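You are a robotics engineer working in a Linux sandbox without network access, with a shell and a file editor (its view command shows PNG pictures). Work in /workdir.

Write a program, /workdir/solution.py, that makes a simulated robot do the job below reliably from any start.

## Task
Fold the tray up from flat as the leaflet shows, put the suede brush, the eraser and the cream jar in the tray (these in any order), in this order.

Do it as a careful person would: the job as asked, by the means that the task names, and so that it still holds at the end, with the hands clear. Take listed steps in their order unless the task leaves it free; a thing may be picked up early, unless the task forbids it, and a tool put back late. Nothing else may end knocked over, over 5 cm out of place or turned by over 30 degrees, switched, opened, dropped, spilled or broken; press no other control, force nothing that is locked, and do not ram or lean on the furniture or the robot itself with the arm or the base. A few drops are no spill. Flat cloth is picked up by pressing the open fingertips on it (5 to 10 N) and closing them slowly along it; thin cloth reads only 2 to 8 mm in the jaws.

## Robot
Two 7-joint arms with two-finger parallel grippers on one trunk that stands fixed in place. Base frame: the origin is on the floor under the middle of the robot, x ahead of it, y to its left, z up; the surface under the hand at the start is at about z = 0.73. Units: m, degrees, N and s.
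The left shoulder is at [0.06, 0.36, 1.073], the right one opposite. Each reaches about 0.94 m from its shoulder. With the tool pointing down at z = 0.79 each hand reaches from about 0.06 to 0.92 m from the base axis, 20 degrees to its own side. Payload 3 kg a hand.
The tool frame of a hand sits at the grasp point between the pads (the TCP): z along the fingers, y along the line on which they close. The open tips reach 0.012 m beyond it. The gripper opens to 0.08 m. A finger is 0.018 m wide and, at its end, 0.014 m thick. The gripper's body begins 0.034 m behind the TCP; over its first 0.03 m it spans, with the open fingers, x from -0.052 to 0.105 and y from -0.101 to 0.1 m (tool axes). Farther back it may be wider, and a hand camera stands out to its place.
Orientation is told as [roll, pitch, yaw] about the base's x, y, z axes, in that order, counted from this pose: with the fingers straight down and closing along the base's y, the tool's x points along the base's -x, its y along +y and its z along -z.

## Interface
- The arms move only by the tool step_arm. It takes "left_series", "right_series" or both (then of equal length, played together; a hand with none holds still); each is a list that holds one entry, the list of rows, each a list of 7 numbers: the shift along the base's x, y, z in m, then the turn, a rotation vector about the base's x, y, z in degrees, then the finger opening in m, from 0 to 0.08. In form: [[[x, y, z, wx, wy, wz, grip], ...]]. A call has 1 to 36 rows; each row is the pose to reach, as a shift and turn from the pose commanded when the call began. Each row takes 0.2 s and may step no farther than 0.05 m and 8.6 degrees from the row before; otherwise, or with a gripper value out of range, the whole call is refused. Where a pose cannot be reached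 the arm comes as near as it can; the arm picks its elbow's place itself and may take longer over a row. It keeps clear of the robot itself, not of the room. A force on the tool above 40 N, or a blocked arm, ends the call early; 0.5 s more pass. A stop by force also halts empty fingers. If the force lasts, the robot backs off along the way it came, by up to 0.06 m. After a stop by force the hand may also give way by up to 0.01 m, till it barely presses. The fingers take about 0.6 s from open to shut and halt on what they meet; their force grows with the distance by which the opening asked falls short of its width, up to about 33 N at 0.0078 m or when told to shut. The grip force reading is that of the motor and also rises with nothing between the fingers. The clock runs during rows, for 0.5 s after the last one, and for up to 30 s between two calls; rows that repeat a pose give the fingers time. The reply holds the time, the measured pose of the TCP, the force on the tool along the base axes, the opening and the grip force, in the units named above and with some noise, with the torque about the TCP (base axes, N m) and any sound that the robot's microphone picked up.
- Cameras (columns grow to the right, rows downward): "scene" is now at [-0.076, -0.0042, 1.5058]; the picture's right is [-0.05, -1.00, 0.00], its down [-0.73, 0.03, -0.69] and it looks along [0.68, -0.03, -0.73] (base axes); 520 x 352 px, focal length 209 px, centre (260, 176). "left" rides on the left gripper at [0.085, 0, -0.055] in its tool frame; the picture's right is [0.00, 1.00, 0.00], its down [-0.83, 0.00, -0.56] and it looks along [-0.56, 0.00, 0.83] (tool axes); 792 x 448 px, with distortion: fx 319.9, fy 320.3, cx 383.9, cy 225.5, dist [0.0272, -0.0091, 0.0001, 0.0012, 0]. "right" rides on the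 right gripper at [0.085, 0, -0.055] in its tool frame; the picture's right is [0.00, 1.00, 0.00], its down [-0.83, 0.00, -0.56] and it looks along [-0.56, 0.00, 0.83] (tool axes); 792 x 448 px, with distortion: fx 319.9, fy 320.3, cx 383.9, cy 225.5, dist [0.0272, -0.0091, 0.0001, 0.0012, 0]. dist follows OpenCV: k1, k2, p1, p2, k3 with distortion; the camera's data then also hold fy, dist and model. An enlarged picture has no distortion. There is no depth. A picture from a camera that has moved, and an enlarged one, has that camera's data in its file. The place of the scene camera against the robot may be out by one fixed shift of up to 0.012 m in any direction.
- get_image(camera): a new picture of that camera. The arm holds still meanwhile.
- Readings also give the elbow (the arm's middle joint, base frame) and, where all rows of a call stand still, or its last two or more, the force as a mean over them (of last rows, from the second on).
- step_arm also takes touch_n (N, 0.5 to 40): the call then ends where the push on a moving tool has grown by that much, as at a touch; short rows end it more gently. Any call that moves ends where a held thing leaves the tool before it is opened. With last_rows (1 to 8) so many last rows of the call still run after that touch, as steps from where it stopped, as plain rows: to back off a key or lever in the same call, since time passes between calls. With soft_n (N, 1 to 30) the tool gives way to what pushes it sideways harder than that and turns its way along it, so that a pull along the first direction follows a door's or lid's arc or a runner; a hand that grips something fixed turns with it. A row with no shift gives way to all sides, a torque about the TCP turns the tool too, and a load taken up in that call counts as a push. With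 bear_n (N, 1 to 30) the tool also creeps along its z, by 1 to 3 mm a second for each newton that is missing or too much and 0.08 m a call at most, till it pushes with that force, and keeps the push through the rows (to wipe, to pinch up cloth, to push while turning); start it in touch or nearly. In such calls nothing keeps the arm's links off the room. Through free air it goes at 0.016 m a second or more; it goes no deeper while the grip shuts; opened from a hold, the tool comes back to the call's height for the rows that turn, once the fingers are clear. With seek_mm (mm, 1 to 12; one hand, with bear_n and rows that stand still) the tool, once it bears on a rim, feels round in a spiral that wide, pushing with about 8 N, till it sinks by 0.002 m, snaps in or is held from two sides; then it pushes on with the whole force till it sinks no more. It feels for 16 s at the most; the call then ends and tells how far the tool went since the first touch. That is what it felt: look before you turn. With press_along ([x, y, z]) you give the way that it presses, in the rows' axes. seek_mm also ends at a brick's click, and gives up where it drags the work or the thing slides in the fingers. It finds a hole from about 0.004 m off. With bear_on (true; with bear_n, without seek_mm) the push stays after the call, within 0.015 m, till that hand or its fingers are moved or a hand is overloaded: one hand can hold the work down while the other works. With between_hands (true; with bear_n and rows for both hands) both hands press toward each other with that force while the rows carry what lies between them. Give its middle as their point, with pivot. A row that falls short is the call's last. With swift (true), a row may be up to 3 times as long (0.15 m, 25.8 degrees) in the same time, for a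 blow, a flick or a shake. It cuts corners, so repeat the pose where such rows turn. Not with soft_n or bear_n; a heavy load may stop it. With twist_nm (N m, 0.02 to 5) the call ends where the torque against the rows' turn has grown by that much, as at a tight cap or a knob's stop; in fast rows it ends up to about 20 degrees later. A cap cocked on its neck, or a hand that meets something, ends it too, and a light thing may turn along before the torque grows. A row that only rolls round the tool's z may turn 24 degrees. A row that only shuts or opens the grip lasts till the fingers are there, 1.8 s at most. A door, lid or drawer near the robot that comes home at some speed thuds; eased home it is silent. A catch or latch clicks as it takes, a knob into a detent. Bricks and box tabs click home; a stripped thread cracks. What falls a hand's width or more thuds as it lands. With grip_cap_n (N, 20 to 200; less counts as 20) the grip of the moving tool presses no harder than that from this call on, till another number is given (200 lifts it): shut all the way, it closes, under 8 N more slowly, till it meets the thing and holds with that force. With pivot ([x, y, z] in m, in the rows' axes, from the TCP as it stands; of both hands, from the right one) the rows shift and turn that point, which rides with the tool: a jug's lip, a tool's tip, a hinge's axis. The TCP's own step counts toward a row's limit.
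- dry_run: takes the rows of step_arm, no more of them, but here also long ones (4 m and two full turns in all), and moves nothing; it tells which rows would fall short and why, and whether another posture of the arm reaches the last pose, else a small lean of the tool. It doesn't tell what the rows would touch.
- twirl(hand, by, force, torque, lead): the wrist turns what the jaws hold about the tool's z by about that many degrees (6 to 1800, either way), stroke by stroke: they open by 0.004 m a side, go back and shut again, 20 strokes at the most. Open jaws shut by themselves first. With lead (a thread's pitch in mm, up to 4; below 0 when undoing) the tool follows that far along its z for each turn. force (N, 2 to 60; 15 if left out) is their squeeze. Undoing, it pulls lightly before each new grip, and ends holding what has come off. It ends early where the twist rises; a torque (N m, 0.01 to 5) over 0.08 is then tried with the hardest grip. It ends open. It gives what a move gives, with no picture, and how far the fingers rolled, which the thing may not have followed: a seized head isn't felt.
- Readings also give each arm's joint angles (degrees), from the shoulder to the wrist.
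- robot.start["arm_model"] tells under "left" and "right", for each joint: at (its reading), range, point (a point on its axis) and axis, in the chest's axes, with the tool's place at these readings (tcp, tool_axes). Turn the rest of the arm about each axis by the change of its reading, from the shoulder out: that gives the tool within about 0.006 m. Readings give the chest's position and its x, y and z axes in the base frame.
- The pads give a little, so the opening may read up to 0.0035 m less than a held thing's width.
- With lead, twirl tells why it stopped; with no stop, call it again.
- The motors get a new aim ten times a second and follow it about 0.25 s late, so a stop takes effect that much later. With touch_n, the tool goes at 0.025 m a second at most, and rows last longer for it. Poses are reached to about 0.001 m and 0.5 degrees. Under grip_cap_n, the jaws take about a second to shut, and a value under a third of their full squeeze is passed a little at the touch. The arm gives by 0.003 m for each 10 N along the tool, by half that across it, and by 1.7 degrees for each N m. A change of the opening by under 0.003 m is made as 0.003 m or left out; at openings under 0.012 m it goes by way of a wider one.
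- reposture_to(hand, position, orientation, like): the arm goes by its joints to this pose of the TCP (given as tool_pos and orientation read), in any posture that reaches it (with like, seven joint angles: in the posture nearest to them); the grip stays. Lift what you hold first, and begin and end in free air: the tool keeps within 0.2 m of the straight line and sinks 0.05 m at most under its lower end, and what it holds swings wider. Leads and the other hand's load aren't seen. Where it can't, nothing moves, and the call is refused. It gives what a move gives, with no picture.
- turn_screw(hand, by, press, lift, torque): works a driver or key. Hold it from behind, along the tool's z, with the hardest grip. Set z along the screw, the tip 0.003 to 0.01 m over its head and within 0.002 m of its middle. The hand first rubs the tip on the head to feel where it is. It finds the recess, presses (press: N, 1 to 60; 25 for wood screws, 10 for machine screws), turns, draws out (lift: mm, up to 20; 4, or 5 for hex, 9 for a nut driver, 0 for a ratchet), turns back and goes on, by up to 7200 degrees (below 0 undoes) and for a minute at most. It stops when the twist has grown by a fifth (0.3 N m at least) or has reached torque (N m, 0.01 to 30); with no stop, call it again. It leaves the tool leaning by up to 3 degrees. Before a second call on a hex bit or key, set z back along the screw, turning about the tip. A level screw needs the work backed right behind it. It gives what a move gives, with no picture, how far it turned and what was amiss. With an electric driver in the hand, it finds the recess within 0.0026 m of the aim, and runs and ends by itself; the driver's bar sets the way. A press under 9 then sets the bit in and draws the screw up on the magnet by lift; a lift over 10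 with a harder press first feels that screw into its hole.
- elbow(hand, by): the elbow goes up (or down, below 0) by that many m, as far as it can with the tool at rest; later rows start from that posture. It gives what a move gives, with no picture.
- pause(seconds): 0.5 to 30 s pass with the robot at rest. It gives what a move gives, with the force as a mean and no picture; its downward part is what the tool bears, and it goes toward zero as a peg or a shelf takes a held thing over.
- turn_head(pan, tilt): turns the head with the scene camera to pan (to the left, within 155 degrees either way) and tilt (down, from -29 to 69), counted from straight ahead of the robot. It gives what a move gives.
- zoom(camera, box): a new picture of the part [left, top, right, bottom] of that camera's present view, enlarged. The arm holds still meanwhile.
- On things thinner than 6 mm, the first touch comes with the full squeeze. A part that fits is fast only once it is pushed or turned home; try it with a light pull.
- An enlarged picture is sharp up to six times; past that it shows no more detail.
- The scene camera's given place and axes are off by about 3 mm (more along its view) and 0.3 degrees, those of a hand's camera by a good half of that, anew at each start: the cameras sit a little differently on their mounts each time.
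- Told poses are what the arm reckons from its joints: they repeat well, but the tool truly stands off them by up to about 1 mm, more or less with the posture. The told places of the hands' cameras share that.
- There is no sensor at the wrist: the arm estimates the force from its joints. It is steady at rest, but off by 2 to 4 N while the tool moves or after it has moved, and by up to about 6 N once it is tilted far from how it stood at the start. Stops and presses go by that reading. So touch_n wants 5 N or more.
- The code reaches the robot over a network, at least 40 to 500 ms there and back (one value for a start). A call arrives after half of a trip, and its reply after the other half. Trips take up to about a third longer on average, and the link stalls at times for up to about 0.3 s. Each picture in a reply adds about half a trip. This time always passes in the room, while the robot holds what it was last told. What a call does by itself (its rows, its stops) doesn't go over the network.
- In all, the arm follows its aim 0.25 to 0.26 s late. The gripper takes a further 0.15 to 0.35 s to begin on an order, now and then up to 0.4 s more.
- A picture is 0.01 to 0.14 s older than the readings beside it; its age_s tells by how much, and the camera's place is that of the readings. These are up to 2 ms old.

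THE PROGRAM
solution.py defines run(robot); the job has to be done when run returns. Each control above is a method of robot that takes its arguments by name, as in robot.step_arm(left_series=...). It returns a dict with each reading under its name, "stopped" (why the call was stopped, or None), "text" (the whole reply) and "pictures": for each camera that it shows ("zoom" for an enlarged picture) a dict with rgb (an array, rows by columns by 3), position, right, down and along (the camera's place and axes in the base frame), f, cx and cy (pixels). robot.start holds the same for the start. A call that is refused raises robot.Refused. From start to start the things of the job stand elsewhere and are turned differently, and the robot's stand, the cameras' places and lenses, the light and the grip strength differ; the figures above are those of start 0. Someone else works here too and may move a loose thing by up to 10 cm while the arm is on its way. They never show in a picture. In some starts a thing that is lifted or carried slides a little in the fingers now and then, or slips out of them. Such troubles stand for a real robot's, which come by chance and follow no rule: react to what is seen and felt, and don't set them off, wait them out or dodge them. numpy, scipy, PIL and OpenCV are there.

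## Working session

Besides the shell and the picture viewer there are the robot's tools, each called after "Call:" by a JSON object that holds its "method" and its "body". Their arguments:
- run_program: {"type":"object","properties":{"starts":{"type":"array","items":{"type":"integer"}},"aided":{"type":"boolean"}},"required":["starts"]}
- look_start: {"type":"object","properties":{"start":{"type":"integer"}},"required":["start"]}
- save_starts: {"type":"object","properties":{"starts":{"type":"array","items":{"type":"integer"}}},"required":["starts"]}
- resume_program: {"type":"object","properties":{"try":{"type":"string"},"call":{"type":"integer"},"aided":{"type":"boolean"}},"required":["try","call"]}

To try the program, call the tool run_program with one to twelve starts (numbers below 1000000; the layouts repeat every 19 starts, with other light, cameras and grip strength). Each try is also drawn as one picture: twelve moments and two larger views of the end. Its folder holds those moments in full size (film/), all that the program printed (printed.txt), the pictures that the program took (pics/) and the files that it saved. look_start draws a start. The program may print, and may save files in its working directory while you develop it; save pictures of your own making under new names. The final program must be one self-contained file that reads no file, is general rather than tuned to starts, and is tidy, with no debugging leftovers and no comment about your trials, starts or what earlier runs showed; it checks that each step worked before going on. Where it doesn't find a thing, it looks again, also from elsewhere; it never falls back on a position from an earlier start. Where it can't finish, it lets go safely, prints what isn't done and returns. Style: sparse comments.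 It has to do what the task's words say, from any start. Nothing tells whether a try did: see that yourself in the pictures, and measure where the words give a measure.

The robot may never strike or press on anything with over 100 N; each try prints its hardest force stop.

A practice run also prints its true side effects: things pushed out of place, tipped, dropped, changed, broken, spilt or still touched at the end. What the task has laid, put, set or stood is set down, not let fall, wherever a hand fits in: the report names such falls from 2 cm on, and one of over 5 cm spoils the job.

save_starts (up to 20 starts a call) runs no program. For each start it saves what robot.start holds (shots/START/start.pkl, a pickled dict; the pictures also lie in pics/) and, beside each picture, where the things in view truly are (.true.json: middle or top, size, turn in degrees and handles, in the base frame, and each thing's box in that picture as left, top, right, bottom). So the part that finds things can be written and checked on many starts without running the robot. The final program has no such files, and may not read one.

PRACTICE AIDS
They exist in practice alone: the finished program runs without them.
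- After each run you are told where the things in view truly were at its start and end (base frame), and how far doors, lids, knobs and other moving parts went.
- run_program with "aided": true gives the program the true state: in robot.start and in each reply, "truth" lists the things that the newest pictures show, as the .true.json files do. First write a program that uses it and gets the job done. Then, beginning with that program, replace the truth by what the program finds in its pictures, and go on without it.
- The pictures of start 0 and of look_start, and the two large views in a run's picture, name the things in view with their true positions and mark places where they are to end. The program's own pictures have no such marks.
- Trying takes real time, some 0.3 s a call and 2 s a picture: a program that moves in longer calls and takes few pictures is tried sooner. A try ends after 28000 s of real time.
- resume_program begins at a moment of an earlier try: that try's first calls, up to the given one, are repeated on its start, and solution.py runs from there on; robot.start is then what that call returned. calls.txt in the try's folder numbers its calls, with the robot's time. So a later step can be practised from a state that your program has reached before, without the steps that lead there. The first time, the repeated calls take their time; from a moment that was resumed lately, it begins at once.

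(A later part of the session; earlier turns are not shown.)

View /workdir/dev/t.png

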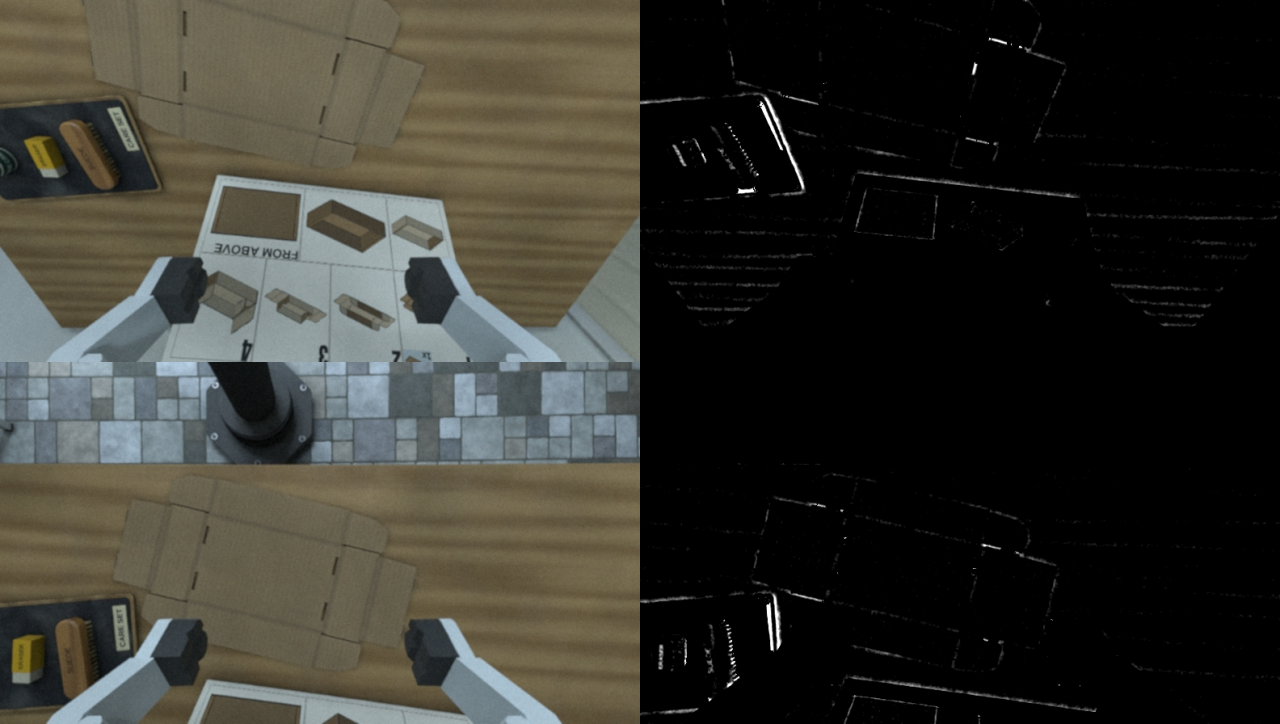

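```bash
cd /workdir && ls && wc -l src/*.py solution.py && cat src/a_geom.py src/b_see.py
```

```text
dev
pics
runs
shots
solution.py
src
start0
   153 src/a_geom.py
   210 src/b_see.py
   146 src/c_room.py
   134 src/d_arms.py
    96 src/e_poses.py
   507 src/g_job.py
    33 src/h_run.py
  1291 solution.py
  2570 total
"""Folds a flat card tray and puts the suede brush, the eraser and the cream jar in it.

The tray's sides are named by signs: sx is 1 for the far long wall and -1 for the near one, sy is 1 for the left end
and -1 for the right one.
"""
import re
from collections import namedtuple
from contextlib import suppress
from functools import partial
from itertools import product

import cv2
import numpy as np
from scipy import ndimage
from scipy.optimize import minimize
from scipy.spatial.distance import cdist
from scipy.spatial.transform import Rotation

X, Y, Z = np.eye(3)
DOWN = np.diag([-1.0, 1.0, -1.0])
TABLE = 0.73
HANDS = {1: 'left', -1: 'right'}
SIDE = {'left': 1, 'right': -1}
SHOULDER = {'left': np.array([0.06, 0.36]), 'right': np.array([0.06, -0.36])}
# Joint angles of a parked arm; from these the left elbow comes to lean outward, clear of the right arm.
POSTURE = {'left': [-43, -10, 25, 140, 10, 50, -20], 'right': [15, -5, 15, 137, 0, 50, 30]}

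# Gripper, along the tool's z from the TCP: the finger's end and the ledge at the pad's top.
TIP, LEDGE = 0.012, -0.006
FINGER, PAD, OPEN = 0.0145, 0.018, 0.08
CAMERA = (0.085, 0, -0.055)
# The hand and its wrist as balls: x, y, z in the tool's frame, and radius.
BALLS = np.array([(0, y, -0.07, 0.04) for y in (-0.07, -0.035, 0, 0.035, 0.07)]
                 + [(0, 0, z, 0.06) for z in (-0.14, -0.2, -0.26)]
                 + [(0.085, 0, -0.065, 0.025), (-0.035, 0, -0.06, 0.022)])

# Tray frame: X across the tray and away from the robot, Y along it to the left, Z up from the table.
CARD, FLUTE = 0.003, 0.0077
HALF_W, HALF_L = 0.0715, 0.113
WALL, END, STRIP = 0.058, 0.0585, 0.007
EAR_Y, SLOT_Y, BLANK_L = 0.110, 0.1065, 0.237
INSIDE = np.array([0.070, 0.105])
RIM, BOARD = 0.0605, 0.01

Pose = namedtuple('Pose', 'p R grip')
Sighting = namedtuple('Sighting', 'frame base')

# How far the tray is folded: the angle of each long wall, the ends with their ears tucked in, the closed ends.
Shape = namedtuple('Shape', 'walls tucked closed')

# hold: the fingertips' height over the thing's foot. hue: weights on the channels of colours() under which the thing
# stands out from the table by more than levels. slot: its usual place and turn in the tray.
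Item = namedtuple('Item', 'length width height hold hue levels slot')
ITEMS = {
    'suede brush': Item(0.116, 0.034, 0.030, 0.013, (1, -0.35, 0.03), (0.042, 0.055), (-0.015, 0.03, 90)),
    'eraser': Item(0.064, 0.026, 0.021, 0.010, (-0.3, 1, 0.1), (0.35, 0.5), (0.02, -0.055, 0)),
    'cream jar': Item(0.046, 0.046, 0.041, 0.018, (-1, 0.2, 0), (0.32, 0.45), (0.033, 0.04, 0)),
}


class Trouble(Exception):
    """A step did not go as it should."""


def sind(a):
    return np.sin(np.radians(a))


def cosd(a):
    return np.cos(np.radians(a))


def rot(v):
    return Rotation.from_rotvec(np.asarray(v, float), degrees=True).as_matrix()


def rotvec(R):
    return Rotation.from_matrix(R).as_rotvec(degrees=True)


def wrap(a):
    return (a + 90) % 180 - 90


def steps(a, b, by):
    return np.linspace(a, b, max(1, int(np.ceil(abs(b - a) / by))) + 1)


def tool(cam, pitch=0.0, out=Z, roll=0.0):
    """Fingers down with the camera on side cam; the top leans by pitch toward cam and by roll toward out."""
    upright = np.column_stack([cam, np.cross(-Z, cam), -Z])
    return rot(roll * np.cross(Z, out)) @ rot(pitch * np.cross(Z, cam)) @ upright


def heading(R):
    """How far the hand is turned about the vertical from having its camera toward the robot."""
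    return np.degrees(np.arctan2(-R[1, 0], -R[0, 0]))


def finger(R, out):
    """Sign, along the tool's y, of the finger on side out."""
    return np.sign(out @ R[:, 1])


def touch(p, R, grip, at=(0, 0, TIP)):
    """The pose that brings the tool's point at to p."""
    return Pose(np.asarray(p, float) - R @ np.asarray(at, float), R, grip)


def shift(pose, by):
    return pose._replace(p=pose.p + by)


def level(pose, z):
    return shift(pose, (z - pose.p[2]) * Z)


def eye(p, pitch=-15):
    """The pose that has the hand's camera at p; with a pitch of -34 it looks straight down."""
    return touch(p, tool(-X, pitch), OPEN, CAMERA)


class Frame:
    """A place and a turn on the table."""

    def __init__(self, x, y, yaw=0.0):
        self.origin = np.array([x, y, TABLE])
        self.yaw = yaw
        c, s = cosd(yaw), sind(yaw)
        self.R = np.array([[c, -s, 0], [s, c, 0], [0, 0, 1]])

    def point(self, p):
        return self.origin + np.asarray(p, float) @ self.R.T

    def local(self, p):
        return (p - self.origin) @ self.R

    def place(self, pose):
        return Pose(self.point(pose.p), self.R @ pose.R, pose.grip)

    def relative(self, pose):
        return Pose(self.local(pose.p), self.R.T @ pose.R, pose.grip)

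    def moved(self, dx=0.0, dy=0.0, turn=0.0):
        return Frame(self.origin[0] + dx, self.origin[1] + dy, self.yaw + turn)

    def toward(self, other, part):
        """The frame that lies part of the way to other; part may be given for x, y and yaw each."""
        return self.moved(*np.multiply(part, [*(other.origin - self.origin)[:2], other.yaw - self.yaw]))

    def off(self, other):
        """How far apart two frames are, with a turn counted at the radius of the tray's ends."""
        return np.linalg.norm(other.origin - self.origin) + HALF_L * np.radians(abs(other.yaw - self.yaw))
def project(cam, points):
    q = np.asarray(points, float) - cam['position']
    depth = q @ cam['along']
    x, y = (q @ cam[axis] / np.maximum(depth, 1e-3) for axis in ('right', 'down'))
    r2 = np.minimum(x * x + y * y, 3.0)
    if cam.get('dist') is not None:
        k1, k2, p1, p2, k3 = cam['dist']
        s = 1 + r2 * (k1 + r2 * (k2 + r2 * k3))
        x, y = x * s + 2 * p1 * x * y + p2 * (r2 + 2 * x * x), y * s + p1 * (r2 + 2 * y * y) + 2 * p2 * x * y
    pixels = np.stack([cam['f'] * x + cam['cx'], cam.get('fy', cam['f']) * y + cam['cy']], -1)
    return np.where((depth > 0.02)[..., None], np.clip(pixels, -99, 9999), -99)


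def sample(cam, image, points, outside=0.0):
    """The image's values at a list or a grid of points in the room."""
    if points.ndim == 2:
        return sample(cam, image, points[None], outside)[0]
    return cv2.remap(image, project(cam, points).astype(np.float32), None, cv2.INTER_LINEAR, borderValue=[outside] * 3)


def grid(xs, ys, z):
    return np.stack(np.broadcast_arrays(xs[:, None], ys[None], z), -1)


def warmth(rgb):
    """High for wood and card, low for grey, black and white."""
    return (rgb[..., 0] - rgb[..., 2]) / (rgb.sum(-1) + 12)


def dark_lines(cam):
    """How much darker than its brown surroundings each thin line is: slots, slits and fluted edges."""
    rgb = cv2.GaussianBlur(cam['rgb'].astype(np.float32), (0, 0), 0.7)
    size = int(cam['f'] * 0.005 / max(cam['position'][2] - TABLE, 0.1)) * 2 + 3
    around = cv2.morphologyEx(rgb, cv2.MORPH_CLOSE, cv2.getStructuringElement(cv2.MORPH_ELLIPSE, (size, size)))
    depth = np.log((around.mean(-1) + 4) / (rgb.mean(-1) + 4))
    return np.clip((depth - 0.05) / 0.35, 0, 1) * (warmth(around) > 0.08)


def colours(cam):
    """log(R/G), log(G/B) and log(G) of each pixel."""
    r, g, b = np.log(cv2.GaussianBlur(cam['rgb'].astype(np.float32), (0, 0), 1.2) + 3).transpose(2, 0, 1)
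    return np.dstack([r - g, g - b, g])


def line(a, b):
    return np.linspace(a, b, max(2, int(np.linalg.norm(np.subtract(b, a)) / 0.002) + 1))


def wall_point(sx, angle, r, y=0.0):
    return np.array([sx * (HALF_W + r * cosd(angle)), y, CARD / 2 + r * sind(angle)])


def rim(sx, angle):
    return line(wall_point(sx, angle, WALL, -0.108), wall_point(sx, angle, WALL, 0.108))


def ear_top(sx, sy, wall, angle, start=0.02):
    hinge = wall_point(sx, wall, WALL - 0.002, sy * EAR_Y)
    along = np.array([-sx * sind(angle), sy * cosd(angle), 0])
    return line(hinge + start * along, hinge + 0.044 * along)


def landmarks(shape, rim_weight):
    """Points on the tray and their weights: over 0 where it shows a dark line, under 0 where it is plain."""
    marks = []
    for sx, wall in shape.walls.items():
        if wall > 60:
            marks.append((rim(sx, wall), 0.8 if shape.closed else rim_weight))
        for sy in (1, -1):
            def mark(weight, x0, x1, y0, y1, z=CARD):
                marks.append((line((sx * x0, sy * y0, z), (sx * x1, sy * y1, z)), weight))

            if sy in shape.closed:
                x, y = INSIDE
                for inward, weight in ((0, 0.6), (0.008, -0.4)):
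                    mark(weight, 0.001, x - inward, y - inward, y - inward)
                    mark(weight, x - inward, x - inward, 0.001, y - inward)
                for z in (0.02, 0.04, RIM):
                    mark(2.0, x - 0.001, x, y, y + 0.001, z)
                mark(-0.6, HALF_W, HALF_W, 0.119, 0.14, RIM)
                continue
            for y in (SLOT_Y - 0.001, SLOT_Y + 0.001):
                mark(1.0, 0.0235, 0.0515, y, y)
            for x in (0.0115, 0.054):
                mark(-0.6, x, x + 0.01, SLOT_Y, SLOT_Y)
            mark(-0.6, 0.0235, 0.0515, 0.098, 0.098)
            if wall < 10:
                mark(1.0, 0.0737, 0.0737, 0.11, 0.169)
                mark(-0.6, 0.08, 0.08, 0.13, 0.16)
            if sy in shape.tucked:
                marks.append((ear_top(sx, sy, 90, 90, 0.004), 1.0))
    weights = np.concatenate([[weight] * len(points) for points, weight in marks])
    return np.vstack([points for points, _ in marks]), weights


def search(cam, lines, marks, weights, near, radius, turn):
    """The frame within radius and turn of near at which the marks match best."""
    cell, half = 0.002, 105
    n = int(radius / cell)
    xs, ys = near.origin[:2, None] + np.arange(-n - half, n + half + 1) * cell
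    heights = np.round(marks[:, 2], 3)
    layers = [(heights == z, cv2.GaussianBlur(sample(cam, lines, grid(xs, ys, TABLE + z)), (0, 0), 0.8))
              for z in np.unique(heights)]
    best = (-np.inf, near)
    for yaw in steps(-turn, turn, 1.5):
        cells = np.rint(marks @ near.moved(turn=yaw).R.T / cell).astype(int) + half
        score = 0
        for rows, flat in layers:
            kernel = np.zeros((2 * half + 1,) * 2, np.float32)
            np.add.at(kernel, (cells[rows, 0], cells[rows, 1]), weights[rows])
            score = score + cv2.matchTemplate(flat, kernel, cv2.TM_CCORR)
        i, j = np.unravel_index(np.argmax(score), score.shape)
        if score[i, j] > best[0]:
            best = (score[i, j], near.moved((i - n) * cell, (j - n) * cell, yaw))
    return best[1]


def find_tray(cam, near, shape, radius, turn):
    """The tray's frame and the length, in m, of the landmarks that bear it out on its weaker side."""
    lines = dark_lines(cam)
    rough = search(cam, lines, *landmarks(shape, 0.35), near, radius, turn)
    marks, weights = landmarks(shape, 0.03)
    smooth = cv2.GaussianBlur(lines, (0, 0), 1.2)

    def shifted(v):
        return rough.moved(v[0] / 1000, v[1] / 1000, v[2] / 2)

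    fit = minimize(lambda v: -weights @ sample(cam, smooth, shifted(v).point(marks)), np.zeros(3),
                   method='Nelder-Mead', options={'initial_simplex': np.vstack([np.eye(3) * 2, -np.ones(3)])})
    frame = shifted(fit.x)
    support = 0.002 * weights * sample(cam, smooth, frame.point(marks))
    return frame.moved(turn=wrap(frame.yaw) - frame.yaw), min(support[sx * marks[:, 0] > 0].sum() for sx in (1, -1))


def flutes(cam, grey, a, b):
    """How plainly the zigzag of a cut edge shows between a and b, taken three flutes at a time."""
    length = np.linalg.norm(b - a)
    phase = np.arange(36 * int(length / FLUTE / 3)) / 12
    points = a + np.outer(phase * FLUTE / length, b - a)
    across = 0.0007 * np.cross((b - a) / length, Z)
    wave = np.nan_to_num(sample(cam, grey, points + across, np.nan) - sample(cam, grey, points - across, np.nan))
    return np.median(abs((wave * np.exp(2j * np.pi * phase)).reshape(-1, 36).mean(1)))


def best_angle(cam, tray, edge, angles):
    """The angle at which edge(angle) looks most like a cut edge, or None."""
    grey = np.log(cam['rgb'].astype(np.float32).mean(-1) + 4)
    seen = [flutes(cam, grey, *tray.point(edge(angle))[[0, -1]]) for angle in angles]
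    return angles[np.argmax(seen)] if max(seen) > 0.03 else None


def table_colour(cam):
    return np.median(colours(cam)[warmth(cam['rgb'].astype(np.float32)) > 0.12], axis=0)


def disc(size):
    return cv2.getStructuringElement(cv2.MORPH_ELLIPSE, (size, size))


def blobs(cam, mask, z):
    """The frames, lengths and widths of a mask's patches that lie wholly in the picture, taken to be at height z."""
    cell = 0.001
    xs, ys = cam['position'][:2, None] + np.arange(-0.36, 0.36, cell)
    mask = mask.astype(np.float32)
    flat = np.uint8(sample(cam, mask, grid(xs, ys, TABLE + z)) > 0.5)
    for operation, size in ((cv2.MORPH_OPEN, 3), (cv2.MORPH_CLOSE, 7), (cv2.MORPH_OPEN, 9)):
        flat = cv2.morphologyEx(flat, operation, disc(size))
    for blob in cv2.findContours(flat, cv2.RETR_EXTERNAL, cv2.CHAIN_APPROX_SIMPLE)[0]:
        (j, i), (width, length), angle = cv2.minAreaRect(blob)
        frame = Frame(xs[0] + cell * i, ys[0] + cell * j, wrap(90 * (width > length) - angle))
        around = np.column_stack([xs[blob[:, 0, 1]], ys[blob[:, 0, 0]], np.full(len(blob), TABLE + z)])
        pixels = project(cam, around)
        if np.all((pixels > 4) & (pixels < np.array(mask.shape[::-1]) - 5)):
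            yield frame, cell * max(length, width), cell * min(length, width)


def underside(cam, colour, name):
    """A mask of what may be a thing on its back: the brush shows its bristles, the others are white."""
    if name == 'suede brush':
        return cv2.GaussianBlur(dark_lines(cam), (0, 0), 0.003 * cam['f'] / (cam['position'][2] - TABLE - 0.03)) > 0.5
    return (colour[..., 0] < -0.1) & (colour[..., 1] < -0.17) & (colour[..., 2] > 0.15)


def find_item(cam, colour, name, allowed, tumbled):
    """Where a thing lies, with its length along the frame's X, or None. colour is taken less that of the table."""
    item = ITEMS[name]
    z = BOARD + 0.7 * item.height

    def best(masks, lengths, widths):
        finds = [(abs(length - item.length) + abs(width - item.width), frame)
                 for mask in masks for frame, length, width in blobs(cam, mask, z)
                 if lengths[0] < length / item.length < lengths[1] and widths[0] < width / item.width < widths[1]
                 and allowed(frame.origin)]
        return min(finds, key=lambda find: find[0], default=(0, None))[1]

    likeness = cv2.GaussianBlur(colour @ np.float32(item.hue), (0, 0), 1.2)
    likeness[(colour[..., 2] < -1.5) | (likeness > 4 * max(item.levels))] = 0
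    frame = best([likeness > least for least in item.levels], (0.6, 1.6), (0.4, 1.9))
    if frame and name == 'eraser':
        # Only its sleeve is yellow.
        ends = sample(cam, colour, frame.point([(-0.031, 0, z), (0.031, 0, z)]))
        whiteness = ends[:, 2] - ends[:, 1]
        frame = Frame(*frame.point((0.008 * np.sign(whiteness[1] - whiteness[0]), 0, 0))[:2], frame.yaw)
    if not frame and tumbled:
        frame = best([underside(cam, colour, name) | (likeness > max(item.levels))], (0.8, 1.4), (0.75, 1.4))
    if not frame:
        return None
    beside = grid(steps(-0.4, 0.4, 0.1) * item.length, np.array([-1, 1]) * (item.width / 2 + 0.014), BOARD)
    on_board = np.mean(sample(cam, colour, frame.point(beside))[..., 1] < -0.18) > 0.45
    return Sighting(frame, BOARD * on_board)
```

```bash
cd /workdir && cat src/c_room.py && cat dev/u1.py && cat dev/mk.sh
```

```text
def hand_points(pose):
    """Points on the outside of a hand and its wrist."""
    points = [(x, side * (pose.grip / 2 + thick), z) for x in (-PAD / 2, 0, PAD / 2) for side in (-1, 1)
              for thick, z in ((0, TIP), (FINGER, TIP), (0.021, -0.015), (0.027, -0.024))]
    points += [(x, y, z) for x in (-0.03, 0.03) for y in (-0.1, -0.05, 0, 0.05, 0.1) for z in (-0.034, -0.11)]
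    points += [(0.105, 0, -0.047), (0.105, 0, -0.09), (-0.052, 0, -0.044)]
    points += [(x, y, z) for x in (-0.05, 0.05) for y in (-0.05, 0.05) for z in (-0.2, -0.3)]
    return pose.p + np.array(points) @ pose.R.T


def wrist(pose):
    return pose.p - 0.21 * pose.R[:, 2]


def stretch(hand, pose):
    """How far the wrist lies outside the ring in which the arm works easily.

    Fingers that point away from the shoulder need more distance, or the wrist straightens and flips over.
    """
    out = wrist(pose)[:2] - SHOULDER[hand]
    r = np.linalg.norm(out)
    return max(0.0, r - 0.74, 0.34 - r, 0.22 + 0.6 * pose.R[:2, 2] @ out / r - r)


def apart(one, other):
    """The gap between two hands."""
    a, b = (pose.p + BALLS[:, :3] @ pose.R.T for pose in (one, other))
    return (cdist(a, b) - BALLS[:, 3] - BALLS[:, 3, None]).min()


def outline(half_w, y0, y1):
    return grid(steps(-half_w, half_w, 0.02), steps(y0, y1, 0.02), 0.0).reshape(-1, 3)


def footprint(name, frame):
    """Points round the foot of a thing."""
    item = ITEMS[name]
    if name == 'cream jar':
        return frame.point([(item.width / 2 * cosd(a), item.width / 2 * sind(a), CARD) for a in steps(0, 360, 20)])
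    return frame.point(outline(item.length / 2, -item.width / 2, item.width / 2))


def gap(points, frame, half, top):
    """How far points stay from a box that stands on the table."""
    p = frame.local(points)
    return np.maximum(np.max(abs(p[:, :2]) - half, axis=1), p[:, 2] - top).min()


def gap_to_items(points, seen):
    return min([gap(points, frame, np.array(ITEMS[name][:2]) / 2, base + ITEMS[name].height)
                for name, (frame, base) in seen.items()], default=1.0)


def awkward(hand, pose):
    """A cost for a pose near the end of the arm's reach or of its wrist's turn."""
    x, y = wrist(pose)[:2] - SHOULDER[hand]
    twist = abs(heading(pose.R) - np.degrees(np.arctan2(y, x)))
    return 10 * max(0.0, stretch(hand, pose) - 0.02) ** 2 + 0.002 * max(0.0, twist - 135) + 2e-6 * twist


def large(mask, cells):
    labels, _ = ndimage.label(mask)
    return (mask > 0) & (np.bincount(labels.ravel())[labels] > cells)


class Room:
    """The table's near edge and how high things stand on the table."""
    CELL = 0.004
    XS, YS = np.arange(0.2, 1.1, CELL), np.arange(-0.7, 0.9, CELL)

    def __init__(self, pictures):
        cells = grid(self.XS, self.YS, TABLE)
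        views = [sample(cam, cv2.GaussianBlur(cam['rgb'].astype(np.float32), (0, 0), 1), cells) for cam in pictures]
        wood, bright = np.zeros(cells.shape[:2], bool), np.zeros(cells.shape[:2], np.uint8)
        for rgb in views:
            warm = warmth(rgb)
            if np.mean(warm > 0.12) < 0.02:
                continue
            brown = cv2.morphologyEx(np.uint8(warm > 0.55 * np.median(warm[warm > 0.12])), cv2.MORPH_OPEN, disc(5))
            wood |= large(brown, 0.02 / self.CELL ** 2)
            bright |= rgb[..., 2] > 1.4 * np.median(rgb[..., 2][warm > 0.12])
        self.edge = self.near_edge(wood)
        self.span = self.YS[wood.any(0)][[0, -1]]
        blocked = ~wood & (self.edge.local(cells)[..., 0] > 0.02)
        blocked = cv2.morphologyEx(np.uint8(blocked), cv2.MORPH_OPEN, disc(3))
        paper = cv2.morphologyEx(cv2.morphologyEx(bright, cv2.MORPH_CLOSE, disc(5)) & blocked, cv2.MORPH_OPEN, disc(9))
        paper = ndimage.binary_dilation(large(paper, 0.006 / self.CELL ** 2), iterations=20, mask=blocked)
        behind = np.cumsum(np.maximum.accumulate(paper, 0), 0) * self.CELL
        # The leaflet leans back; anything else is taken to be as high as the things on the board.
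        self.leaflet = np.minimum(2 * behind, 0.3) * blocked
        self.height = np.maximum(self.leaflet, 0.055 * blocked)

    def near_edge(self, wood):
        deep = ndimage.binary_opening(wood, np.ones((12, 1)))
        columns = deep.any(0)
        if columns.sum() * self.CELL < 0.5:
            raise Trouble('the table is not in view')
        x, y = self.XS[deep.argmax(0)][columns] - self.CELL / 2, self.YS[columns]
        lines = [(x0, slope) for slope in steps(-0.3, 0.3, 0.01) for x0 in np.unique(np.round(x - slope * y, 3))]
        x0, slope = max(lines, key=lambda v: np.sum(abs(x - v[0] - v[1] * y) < self.CELL))
        on = abs(x - x0 - slope * y) < 1.5 * self.CELL
        if on.sum() * self.CELL < 0.35:
            raise Trouble("the table's edge is not in view")
        slope, x0 = np.polyfit(y[on], x[on], 1)
        return Frame(x0, 0.0, -np.degrees(np.arctan(slope)))

    def crowding(self, height, margin=0.03):
        """A function that tells how deep points lie in things, or how near they come to them."""
        size = 2 * int(margin / 2 / self.CELL) + 1
        soft = cv2.blur(cv2.dilate(height.astype(np.float32), disc(size)), (size, size))
        hard = cv2.dilate(height.astype(np.float32), disc(3))

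        def depth(points):
            i = np.clip((points[:, 0] - self.XS[0]) / self.CELL, 0, len(self.XS) - 1).astype(int)
            j = np.clip((points[:, 1] - self.YS[0]) / self.CELL, 0, len(self.YS) - 1).astype(int)
            z = np.maximum(points[:, 2] - TABLE, 0)
            return max(0.0, (soft[i, j] - z).max()) / 4 + max(0.0, (hard[i, j] - z).max())
        return depth

    def spot(self, now, depths, yaws, shape, poses):
        """The best place for the tray to work on it with the given poses of each hand."""
        depth = self.crowding(self.height)
        points = np.vstack([shape] + [hand_points(pose) for hand in poses for pose in poses[hand]])

        def cost(frame):
            far = sum(max(stretch(hand, frame.place(pose)) for pose in poses[hand]) ** 2 for hand in poses)
            return depth(frame.point(points)) + 10 * far + 0.01 * now.off(frame)

        frames = [Frame(*self.edge.point((x, y, 0))[:2], self.edge.yaw + yaw)
                  for x in depths for y in steps(-0.2, 0.5, 0.02) for yaw in yaws]
        return min(frames, key=cost)

    def way(self, now, goal, shape):
        """Frames on a free way to goal. Card under two fingers turns only as it slides, so a turn wants a long way."""
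        depth = self.crowding(self.height, 0.02)
        turn = goal.yaw - now.yaw
        ways = []
        for x, y in ((0.5, 0.5), (1, 0), (1, 1), (0, 1)):
            for aside in steps(-0.12, 0.12, 0.02):
                via = now.toward(goal, (x, y, 0)).moved(dy=aside)
                first, second = (np.linalg.norm(via.origin - end.origin) for end in (now, goal))
                via = via.moved(turn=turn * first / (first + second + 1e-6))
                frames = [a.toward(b, t) for a, b in ((now, via), (via, goal)) for t in steps(0.1, 1, 0.1)]
                cost = np.mean([depth(frame.point(shape)) for frame in frames])
                ways.append((cost + 0.02 * abs(first + second - 0.009 * abs(turn)), [via, goal]))
        return min(ways, key=lambda way: way[0])[1]
import sys,glob; sys.path.insert(0,'dev'); sys.path.insert(0,'.')
from lib import load
import cv2,numpy as np,solution as S
def pics(run,a=1,b=9999):
    for f in sorted(glob.glob('runs/%s/pics/*.png'%run.replace('_','_start'))):
        n=int(f.split('/')[-1][:3])
        if a<=n<=b: c=load(f); c['n']=n; c['file']=f; yield c
def sheet(ims,cols,w):
    ims=[cv2.resize(i,None,fx=w/i.shape[1],fy=w/i.shape[1],interpolation=cv2.INTER_AREA) for i in ims]
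    while len(ims)%cols: ims.append(ims[0]*0)
    cv2.imwrite('dev/t.png',np.vstack([np.hstack(ims[i:i+cols]) for i in range(0,len(ims),cols)]))
#!/bin/sh
# usage: mk.sh ['python settings'] [extra.py]  (dev build) | mk.sh final
cd /workdir
python3 -c "
import glob
open('solution.py','w').write('\n\n\n'.join(open(f).read().strip('\n') for f in sorted(glob.glob('src/*.py')))+'\n')"
if [ "$1" != final ]; then cat dev/hook.py $2 >> solution.py; printf '%s\n' "$1" >> solution.py; fi
python3 -c "import ast;ast.parse(open('solution.py').read())" && python3 -c "import solution"
```

```bash
cd /workdir && cat src/d_arms.py src/e_poses.py src/h_run.py
```

```text
def fill(start, way, step, turn):
    """The poses of way with so many between them that no row is longer than step and turn."""
    rows = []
    for pose in way:
        spin = rotvec(pose.R @ start.R.T)
        count = int(np.ceil(max(np.linalg.norm(pose.p - start.p) / step, np.linalg.norm(spin) / turn, 0.5) - 1e-6))
        for t in np.arange(1, count + 1) / count:
            rows.append(Pose(start.p + t * (pose.p - start.p), rot(t * spin) @ start.R,
                             start.grip + t * (pose.grip - start.grip)))
        start = pose
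    return rows


def closest(left, right):
    """The least gap between the hands as they go through these rows together."""
    count = max(len(left), len(right))
    return min(apart(a, b) for a, b in zip(left + left[-1:] * count, right + right[-1:] * count))


def rows_done(text, count):
    """How many rows had run before the one that a reply complains of."""
    return int((re.findall(r'row (\d+)', text) or [count])[0]) - 1


class Arms:
    """Moves the hands through poses in the base frame and keeps what the robot last told."""

    def __init__(self, robot):
        self.robot = robot
        self.reading = robot.start if 'left_tool_pos' in robot.start else robot.pause(seconds=0.5)
        self.aim = {hand: self.pose(hand) for hand in SHOULDER}
        self.camera_shift = {hand: np.zeros(3) for hand in SHOULDER}
        self.clicks = 0

    def pose(self, hand):
        R = Rotation.from_euler('xyz', self.reading[hand + '_orientation'], degrees=True).as_matrix() @ DOWN
        return Pose(np.array(self.reading[hand + '_tool_pos']), R, self.reading[hand + '_gripper_width'])

    def push(self, hand):
        return self.reading[hand + '_wrist_force'][2]

    def picture(self, hand):
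        cam = dict(self.robot.get_image(camera=hand)['pictures'][hand])
        cam['position'] = cam['position'] + self.pose(hand).R @ self.camera_shift[hand]
        return cam

    def note(self, reply):
        self.reading = reply
        self.clicks += sum(sounds.count('click') for sounds in re.findall('heard:.*', reply['text']))

    def wait(self, seconds):
        self.note(self.robot.pause(seconds=seconds))

    def sync(self, hand):
        self.aim[hand] = self.pose(hand)._replace(grip=self.aim[hand].grip)

    def row(self, hand, pose):
        aim = self.aim[hand]
        return [float(v) for v in (*(pose.p - aim.p), *rotvec(pose.R @ aim.R.T), np.clip(pose.grip, 0, OPEN))]

    def move(self, ways, step=0.04, turn=8.0, holding=False, leeway=0.012, **options):
        """Takes each hand through its poses. Card that springs off a finger reads as a lost load, unless holding."""
        swings = 3
        while any(ways.values()):
            rows = {hand: fill(self.aim[hand], way, step, turn) for hand, way in ways.items() if way}
            count = min(36, max(map(len, rows.values())))
            sent = {hand: (way + way[-1:] * count)[:count] for hand, way in rows.items()}
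            series = {hand + '_series': [[self.row(hand, pose) for pose in way]] for hand, way in sent.items()}
            self.note(self.robot.step_arm(**series, **options))
            stopped, short = self.reading['stopped'], ''.join(re.findall('out of reach.*', self.reading['text']))
            for hand, way in sent.items():
                self.aim[hand] = way[-1]
                if stopped or short or 'bear_n' in options:
                    self.sync(hand)
            if stopped:
                if holding or 'held thing left' not in stopped:
                    raise Trouble(stopped)
                count = max(1, rows_done(stopped, count))
            elif 'other arm' in short and swings:
                swings, count = swings - 1, rows_done(short, count)
                self.swing_out()
            elif short and any(np.linalg.norm(way[-1].p - self.aim[hand].p) > leeway for hand, way in sent.items()):
                raise Trouble('a pose is out of reach')
            ways = {hand: way[count:] for hand, way in rows.items()}

    def swing_out(self):
        """Turns the left elbow away from the right arm; a lower elbow leans farther to the side that it is on."""
        reach, elbow = np.array([wrist(self.pose('left')), self.reading['left_elbow']])[:, :2] - SHOULDER['left']
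        outward = reach[0] * elbow[1] > reach[1] * elbow[0]
        self.note(self.robot.elbow(hand='left', by=-0.015 if outward else 0.04))

    def pass_by(self, ways, **options):
        """Moves both hands together, or one after the other where that keeps them farther apart."""
        left, right = ([self.aim[hand]] + fill(self.aim[hand], ways[hand], 0.04, 8) for hand in ('left', 'right'))
        plans = [(closest(left, right), ['left right']),
                 (closest(left, right[:1] * len(left) + right), ['left', 'right']),
                 (closest(left[:1] * len(right) + left, right), ['right', 'left'])]
        for hands in max(plans, key=lambda plan: min(round(plan[0], 3), 0.03))[1]:
            self.move({hand: ways[hand] for hand in hands.split()}, **options)

    def reposture(self, hand, pose):
        """Undoes what the first and third joint have turned against each other, and a flip of the wrist."""
        q, like = self.reading[hand + '_joint angles'], POSTURE[hand]
        if abs(q[0] - q[2] - like[0] + like[2]) > 18 or abs(q[4]) > 60:
            angles = Rotation.from_matrix(pose.R @ DOWN).as_euler('xyz', degrees=True).tolist()
            with suppress(self.robot.Refused):
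                self.note(self.robot.reposture_to(hand=hand, position=pose.p.tolist(), orientation=angles, like=like))
                self.sync(hand)

    def lower(self, hand, pose, **options):
        """Goes to pose or to the first touch; returns how far above pose the hand has stopped."""
        try:
            self.move({hand: [pose]}, step=0.004, touch_n=8, **options)
        except Trouble as trouble:
            if 'as was asked' not in str(trouble):
                raise
        return self.pose(hand).p[2] - pose.p[2]

    def grip(self, hand, opening, **options):
        self.move({hand: [self.aim[hand]._replace(grip=opening)] * 2}, **options)

    def press(self, hand, force, **options):
        for tries_left in (2, 1, 0):
            try:
                return self.move({hand: [self.aim[hand]] * 5}, bear_n=force, press_along=[0, 0, -1], **options)
            except Trouble:
                if not tries_left:
                    raise

    def rise(self, hand, z):
        """Straight up out of any contact; a press has left the commanded pose below the measured one."""
        top = level(self.aim[hand], max(TABLE + z, self.aim[hand].p[2] + 0.03))
        self.move({hand: [shift(self.aim[hand], 0.012 * Z), top, top]})
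        self.sync(hand)
def drag_pose(z):
    """Two fingers on the left end flap, a panel small enough to be turned by them."""
    return touch((0.012, HALF_L + END / 2, z), tool(Y), OPEN)


def seesaw_pose(z):
    """Two fingers on the near wall, where it overhangs the table."""
    return touch((-0.117, -0.055, z), tool(-X, 12), OPEN)


def floor_pose(sx, z):
    """One finger on the floor and one on the end flap, at the other end from the hand that folds long wall sx."""
    x, pitch = (-0.005, 12) if sx > 0 else (0.003, -6)
    return touch((x, -sx * 0.08, z), tool(-X, pitch), OPEN)


def hook_pose(sx, angle):
    """The outer finger under long wall sx: at first with the ledge of its pad, then with its tip."""
    R = tool(sx * Y, np.interp(angle, [55, 90], [8, 18]), sx * X, np.clip(90 - angle, 0, 25))
    r, along = 0.052, LEDGE
    if angle > 65:
        r, along = np.interp(angle, [65, 75, 90, 150], [0.035, 0.047, 0.046, 0.038]), 0.011
    under = np.array([sx * sind(angle), 0, -cosd(angle)]) * CARD / 2
    grip = np.interp(angle, [92, 130], [OPEN, 0.058])
    return touch(wall_point(sx, angle, r, sx * 0.068) + under, R, grip, (0, finger(R, sx * X) * grip / 2, along))


def pinch_pose(sy, z=0.036, grip=0.0):
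    """The near wall between the fingers, at the other end from sy."""
    return touch((-HALF_W, -sy * 0.06, z), tool(-sy * Y, 15), grip)


def ear_pose(sx, sy, angle, clear=0.0):
    """The inner finger on an ear; once that is inside the tray, the outer finger backs the long wall."""
    R = tool(sy * Y, 12)
    along = np.array([-sx * sind(angle), sy * cosd(angle), 0])
    normal = np.array([sx * cosd(angle), sy * sind(angle), 0])
    hinge = np.array([sx * HALF_W, sy * EAR_Y, 0.036])
    p = hinge + (0.052 if angle <= 90 else 0.0375) * along + (CARD / 2 + clear) * normal
    if angle <= 90:
        grip, back = np.interp(angle, [-20, 50], [0.02, 0.07]), FINGER
    else:
        grip, back = HALF_W + CARD / 2 - abs(p[0]) + np.interp(angle, [105, 130], [0.012, 0.001]), 0
    return touch(p, R, grip, (-PAD / 2, -finger(R, sx * X) * (grip / 2 + back), 0.011))


def flap_point(sy, angle, r):
    """A point on the outside of the inner wall when the end flap is bent by angle in all, and the normal there."""
    def along(a):
        return np.array([0, sy * cosd(a), sind(a)])

    outer = np.interp(angle, [0, 20, 65, 110, 150], [0, 10, 40, 66, 90])
    strip = outer + min(angle - outer - 5 * (angle > 20), 95)
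    p = np.array([0, sy * HALF_L, CARD / 2]) + END * along(outer) + STRIP * along(strip) + r * along(angle)
    return p + CARD / 2 * along(angle - 90), along(angle - 90)


def tip_on(p, normal, R, grip, side):
    return touch(p + normal * FINGER / 2 * abs(normal @ R[:, 1]), R, grip, (0, side * (grip + FINGER) / 2, TIP))


def curl_pose(sy, angle):
    """The outer finger under the end flap."""
    R = tool(-X, 0, sy * Y, np.interp(angle, [110, 170], [25, 12]))
    side, grip = finger(R, sy * Y), np.interp(angle, [100, 170], [0.07, 0.02])
    if angle <= 65:
        return touch(flap_point(sy, angle, 0.0505)[0], R, grip, (0, side * grip / 2, LEDGE))
    return tip_on(*flap_point(sy, angle, np.interp(angle, [65, 90, 150], [0.033, 0.04, 0.043])), R, grip, side)


def roll_pose(sy, angle):
    """The inner finger rolls the flap over while the outer one comes to back the end wall."""
    roll = np.interp(angle, [190, 238], [20, -12])
    R = tool(-X, 0, sy * Y, roll)
    side, (p, normal) = -finger(R, sy * Y), flap_point(sy, angle, 0.044)
    inner = sy * (tip_on(p, normal, R, 0, side).p + TIP * R[:, 2])[1]
    room = HALF_L + CARD / 2 + np.interp(angle, [170, 200], [0.02, 0.0]) - inner
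    grip = 0.065 if angle < 170 else min(0.065, room / cosd(roll) + PAD * max(0, -sind(roll)))
    return tip_on(p, normal, R, grip, side)


def squeeze_pose(sy, grip):
    """Both end walls between the fingers; the hand rights itself as it shuts, which lifts the tabs over the floor."""
    R = tool(-X, 0, sy * Y, np.interp(grip, [0.01, 0.013, 0.021, 0.025, 0.029], [0, -2, -8, -11, -12]))
    return touch((0, sy * (HALF_L + CARD / 2), 0.045), R, grip, (0, finger(R, sy * Y) * max(grip, 0.01) / 2, LEDGE))


def palm_pose(sy, z):
    """The gripper's body on top of the end wall."""
    return touch((0, sy * 0.109, z), tool(-X), 0.03)


def view_pose(y, turn=0.0, height=0.265):
    """A look from above the tray's point y, with the hand turned about it."""
    pose, spin = eye((-0.05, 0, height + 0.0003 * abs(turn)), -19 - abs(turn) / 7), rot(turn * Z)
    return Pose(y * Y + spin @ pose.p, spin @ pose.R, OPEN)
def attempt(job, step, *args, tries=4):
    """Does a step, with fresh starts after trouble; returns the last trouble if it does not work."""
    for _ in range(tries):
        try:
            step(*args)
            return None
        except (Trouble, job.arms.robot.Refused) as trouble:
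            reason = str(trouble)
        for _ in range(3):
            with suppress(Trouble, job.arms.robot.Refused):
                job.rest()
                break
    return reason


def run(robot):
    job = Job(robot)
    plan = [('finding the tray', job.survey), ('laying it ready', job.prepare),
            ('the far long wall', job.long_wall, 1), ('the near long wall', job.long_wall, -1),
            ('the left ears', job.ears, 1), ('the right ears', job.ears, -1),
            ('the right end wall', job.end_wall, -1), ('the left end wall', job.end_wall, 1),
            ('setting it ready', job.fetch_tray)]
    for n, (_, step, *args) in enumerate(plan):
        reason = attempt(job, step, *args)
        if reason:
            print('Not done: %s, and filling the tray (%s).' % (', '.join(name for name, *_ in plan[n:]), reason))
            return
    reasons = {}
    for name in list(ITEMS) * 3:
        reasons[name] = attempt(job, job.put, name, tries=2)
    for name in ITEMS:
        if not job.in_tray(name):
            print('Not done: the %s is not in the tray (%s).' % (name, reasons[name]))
```

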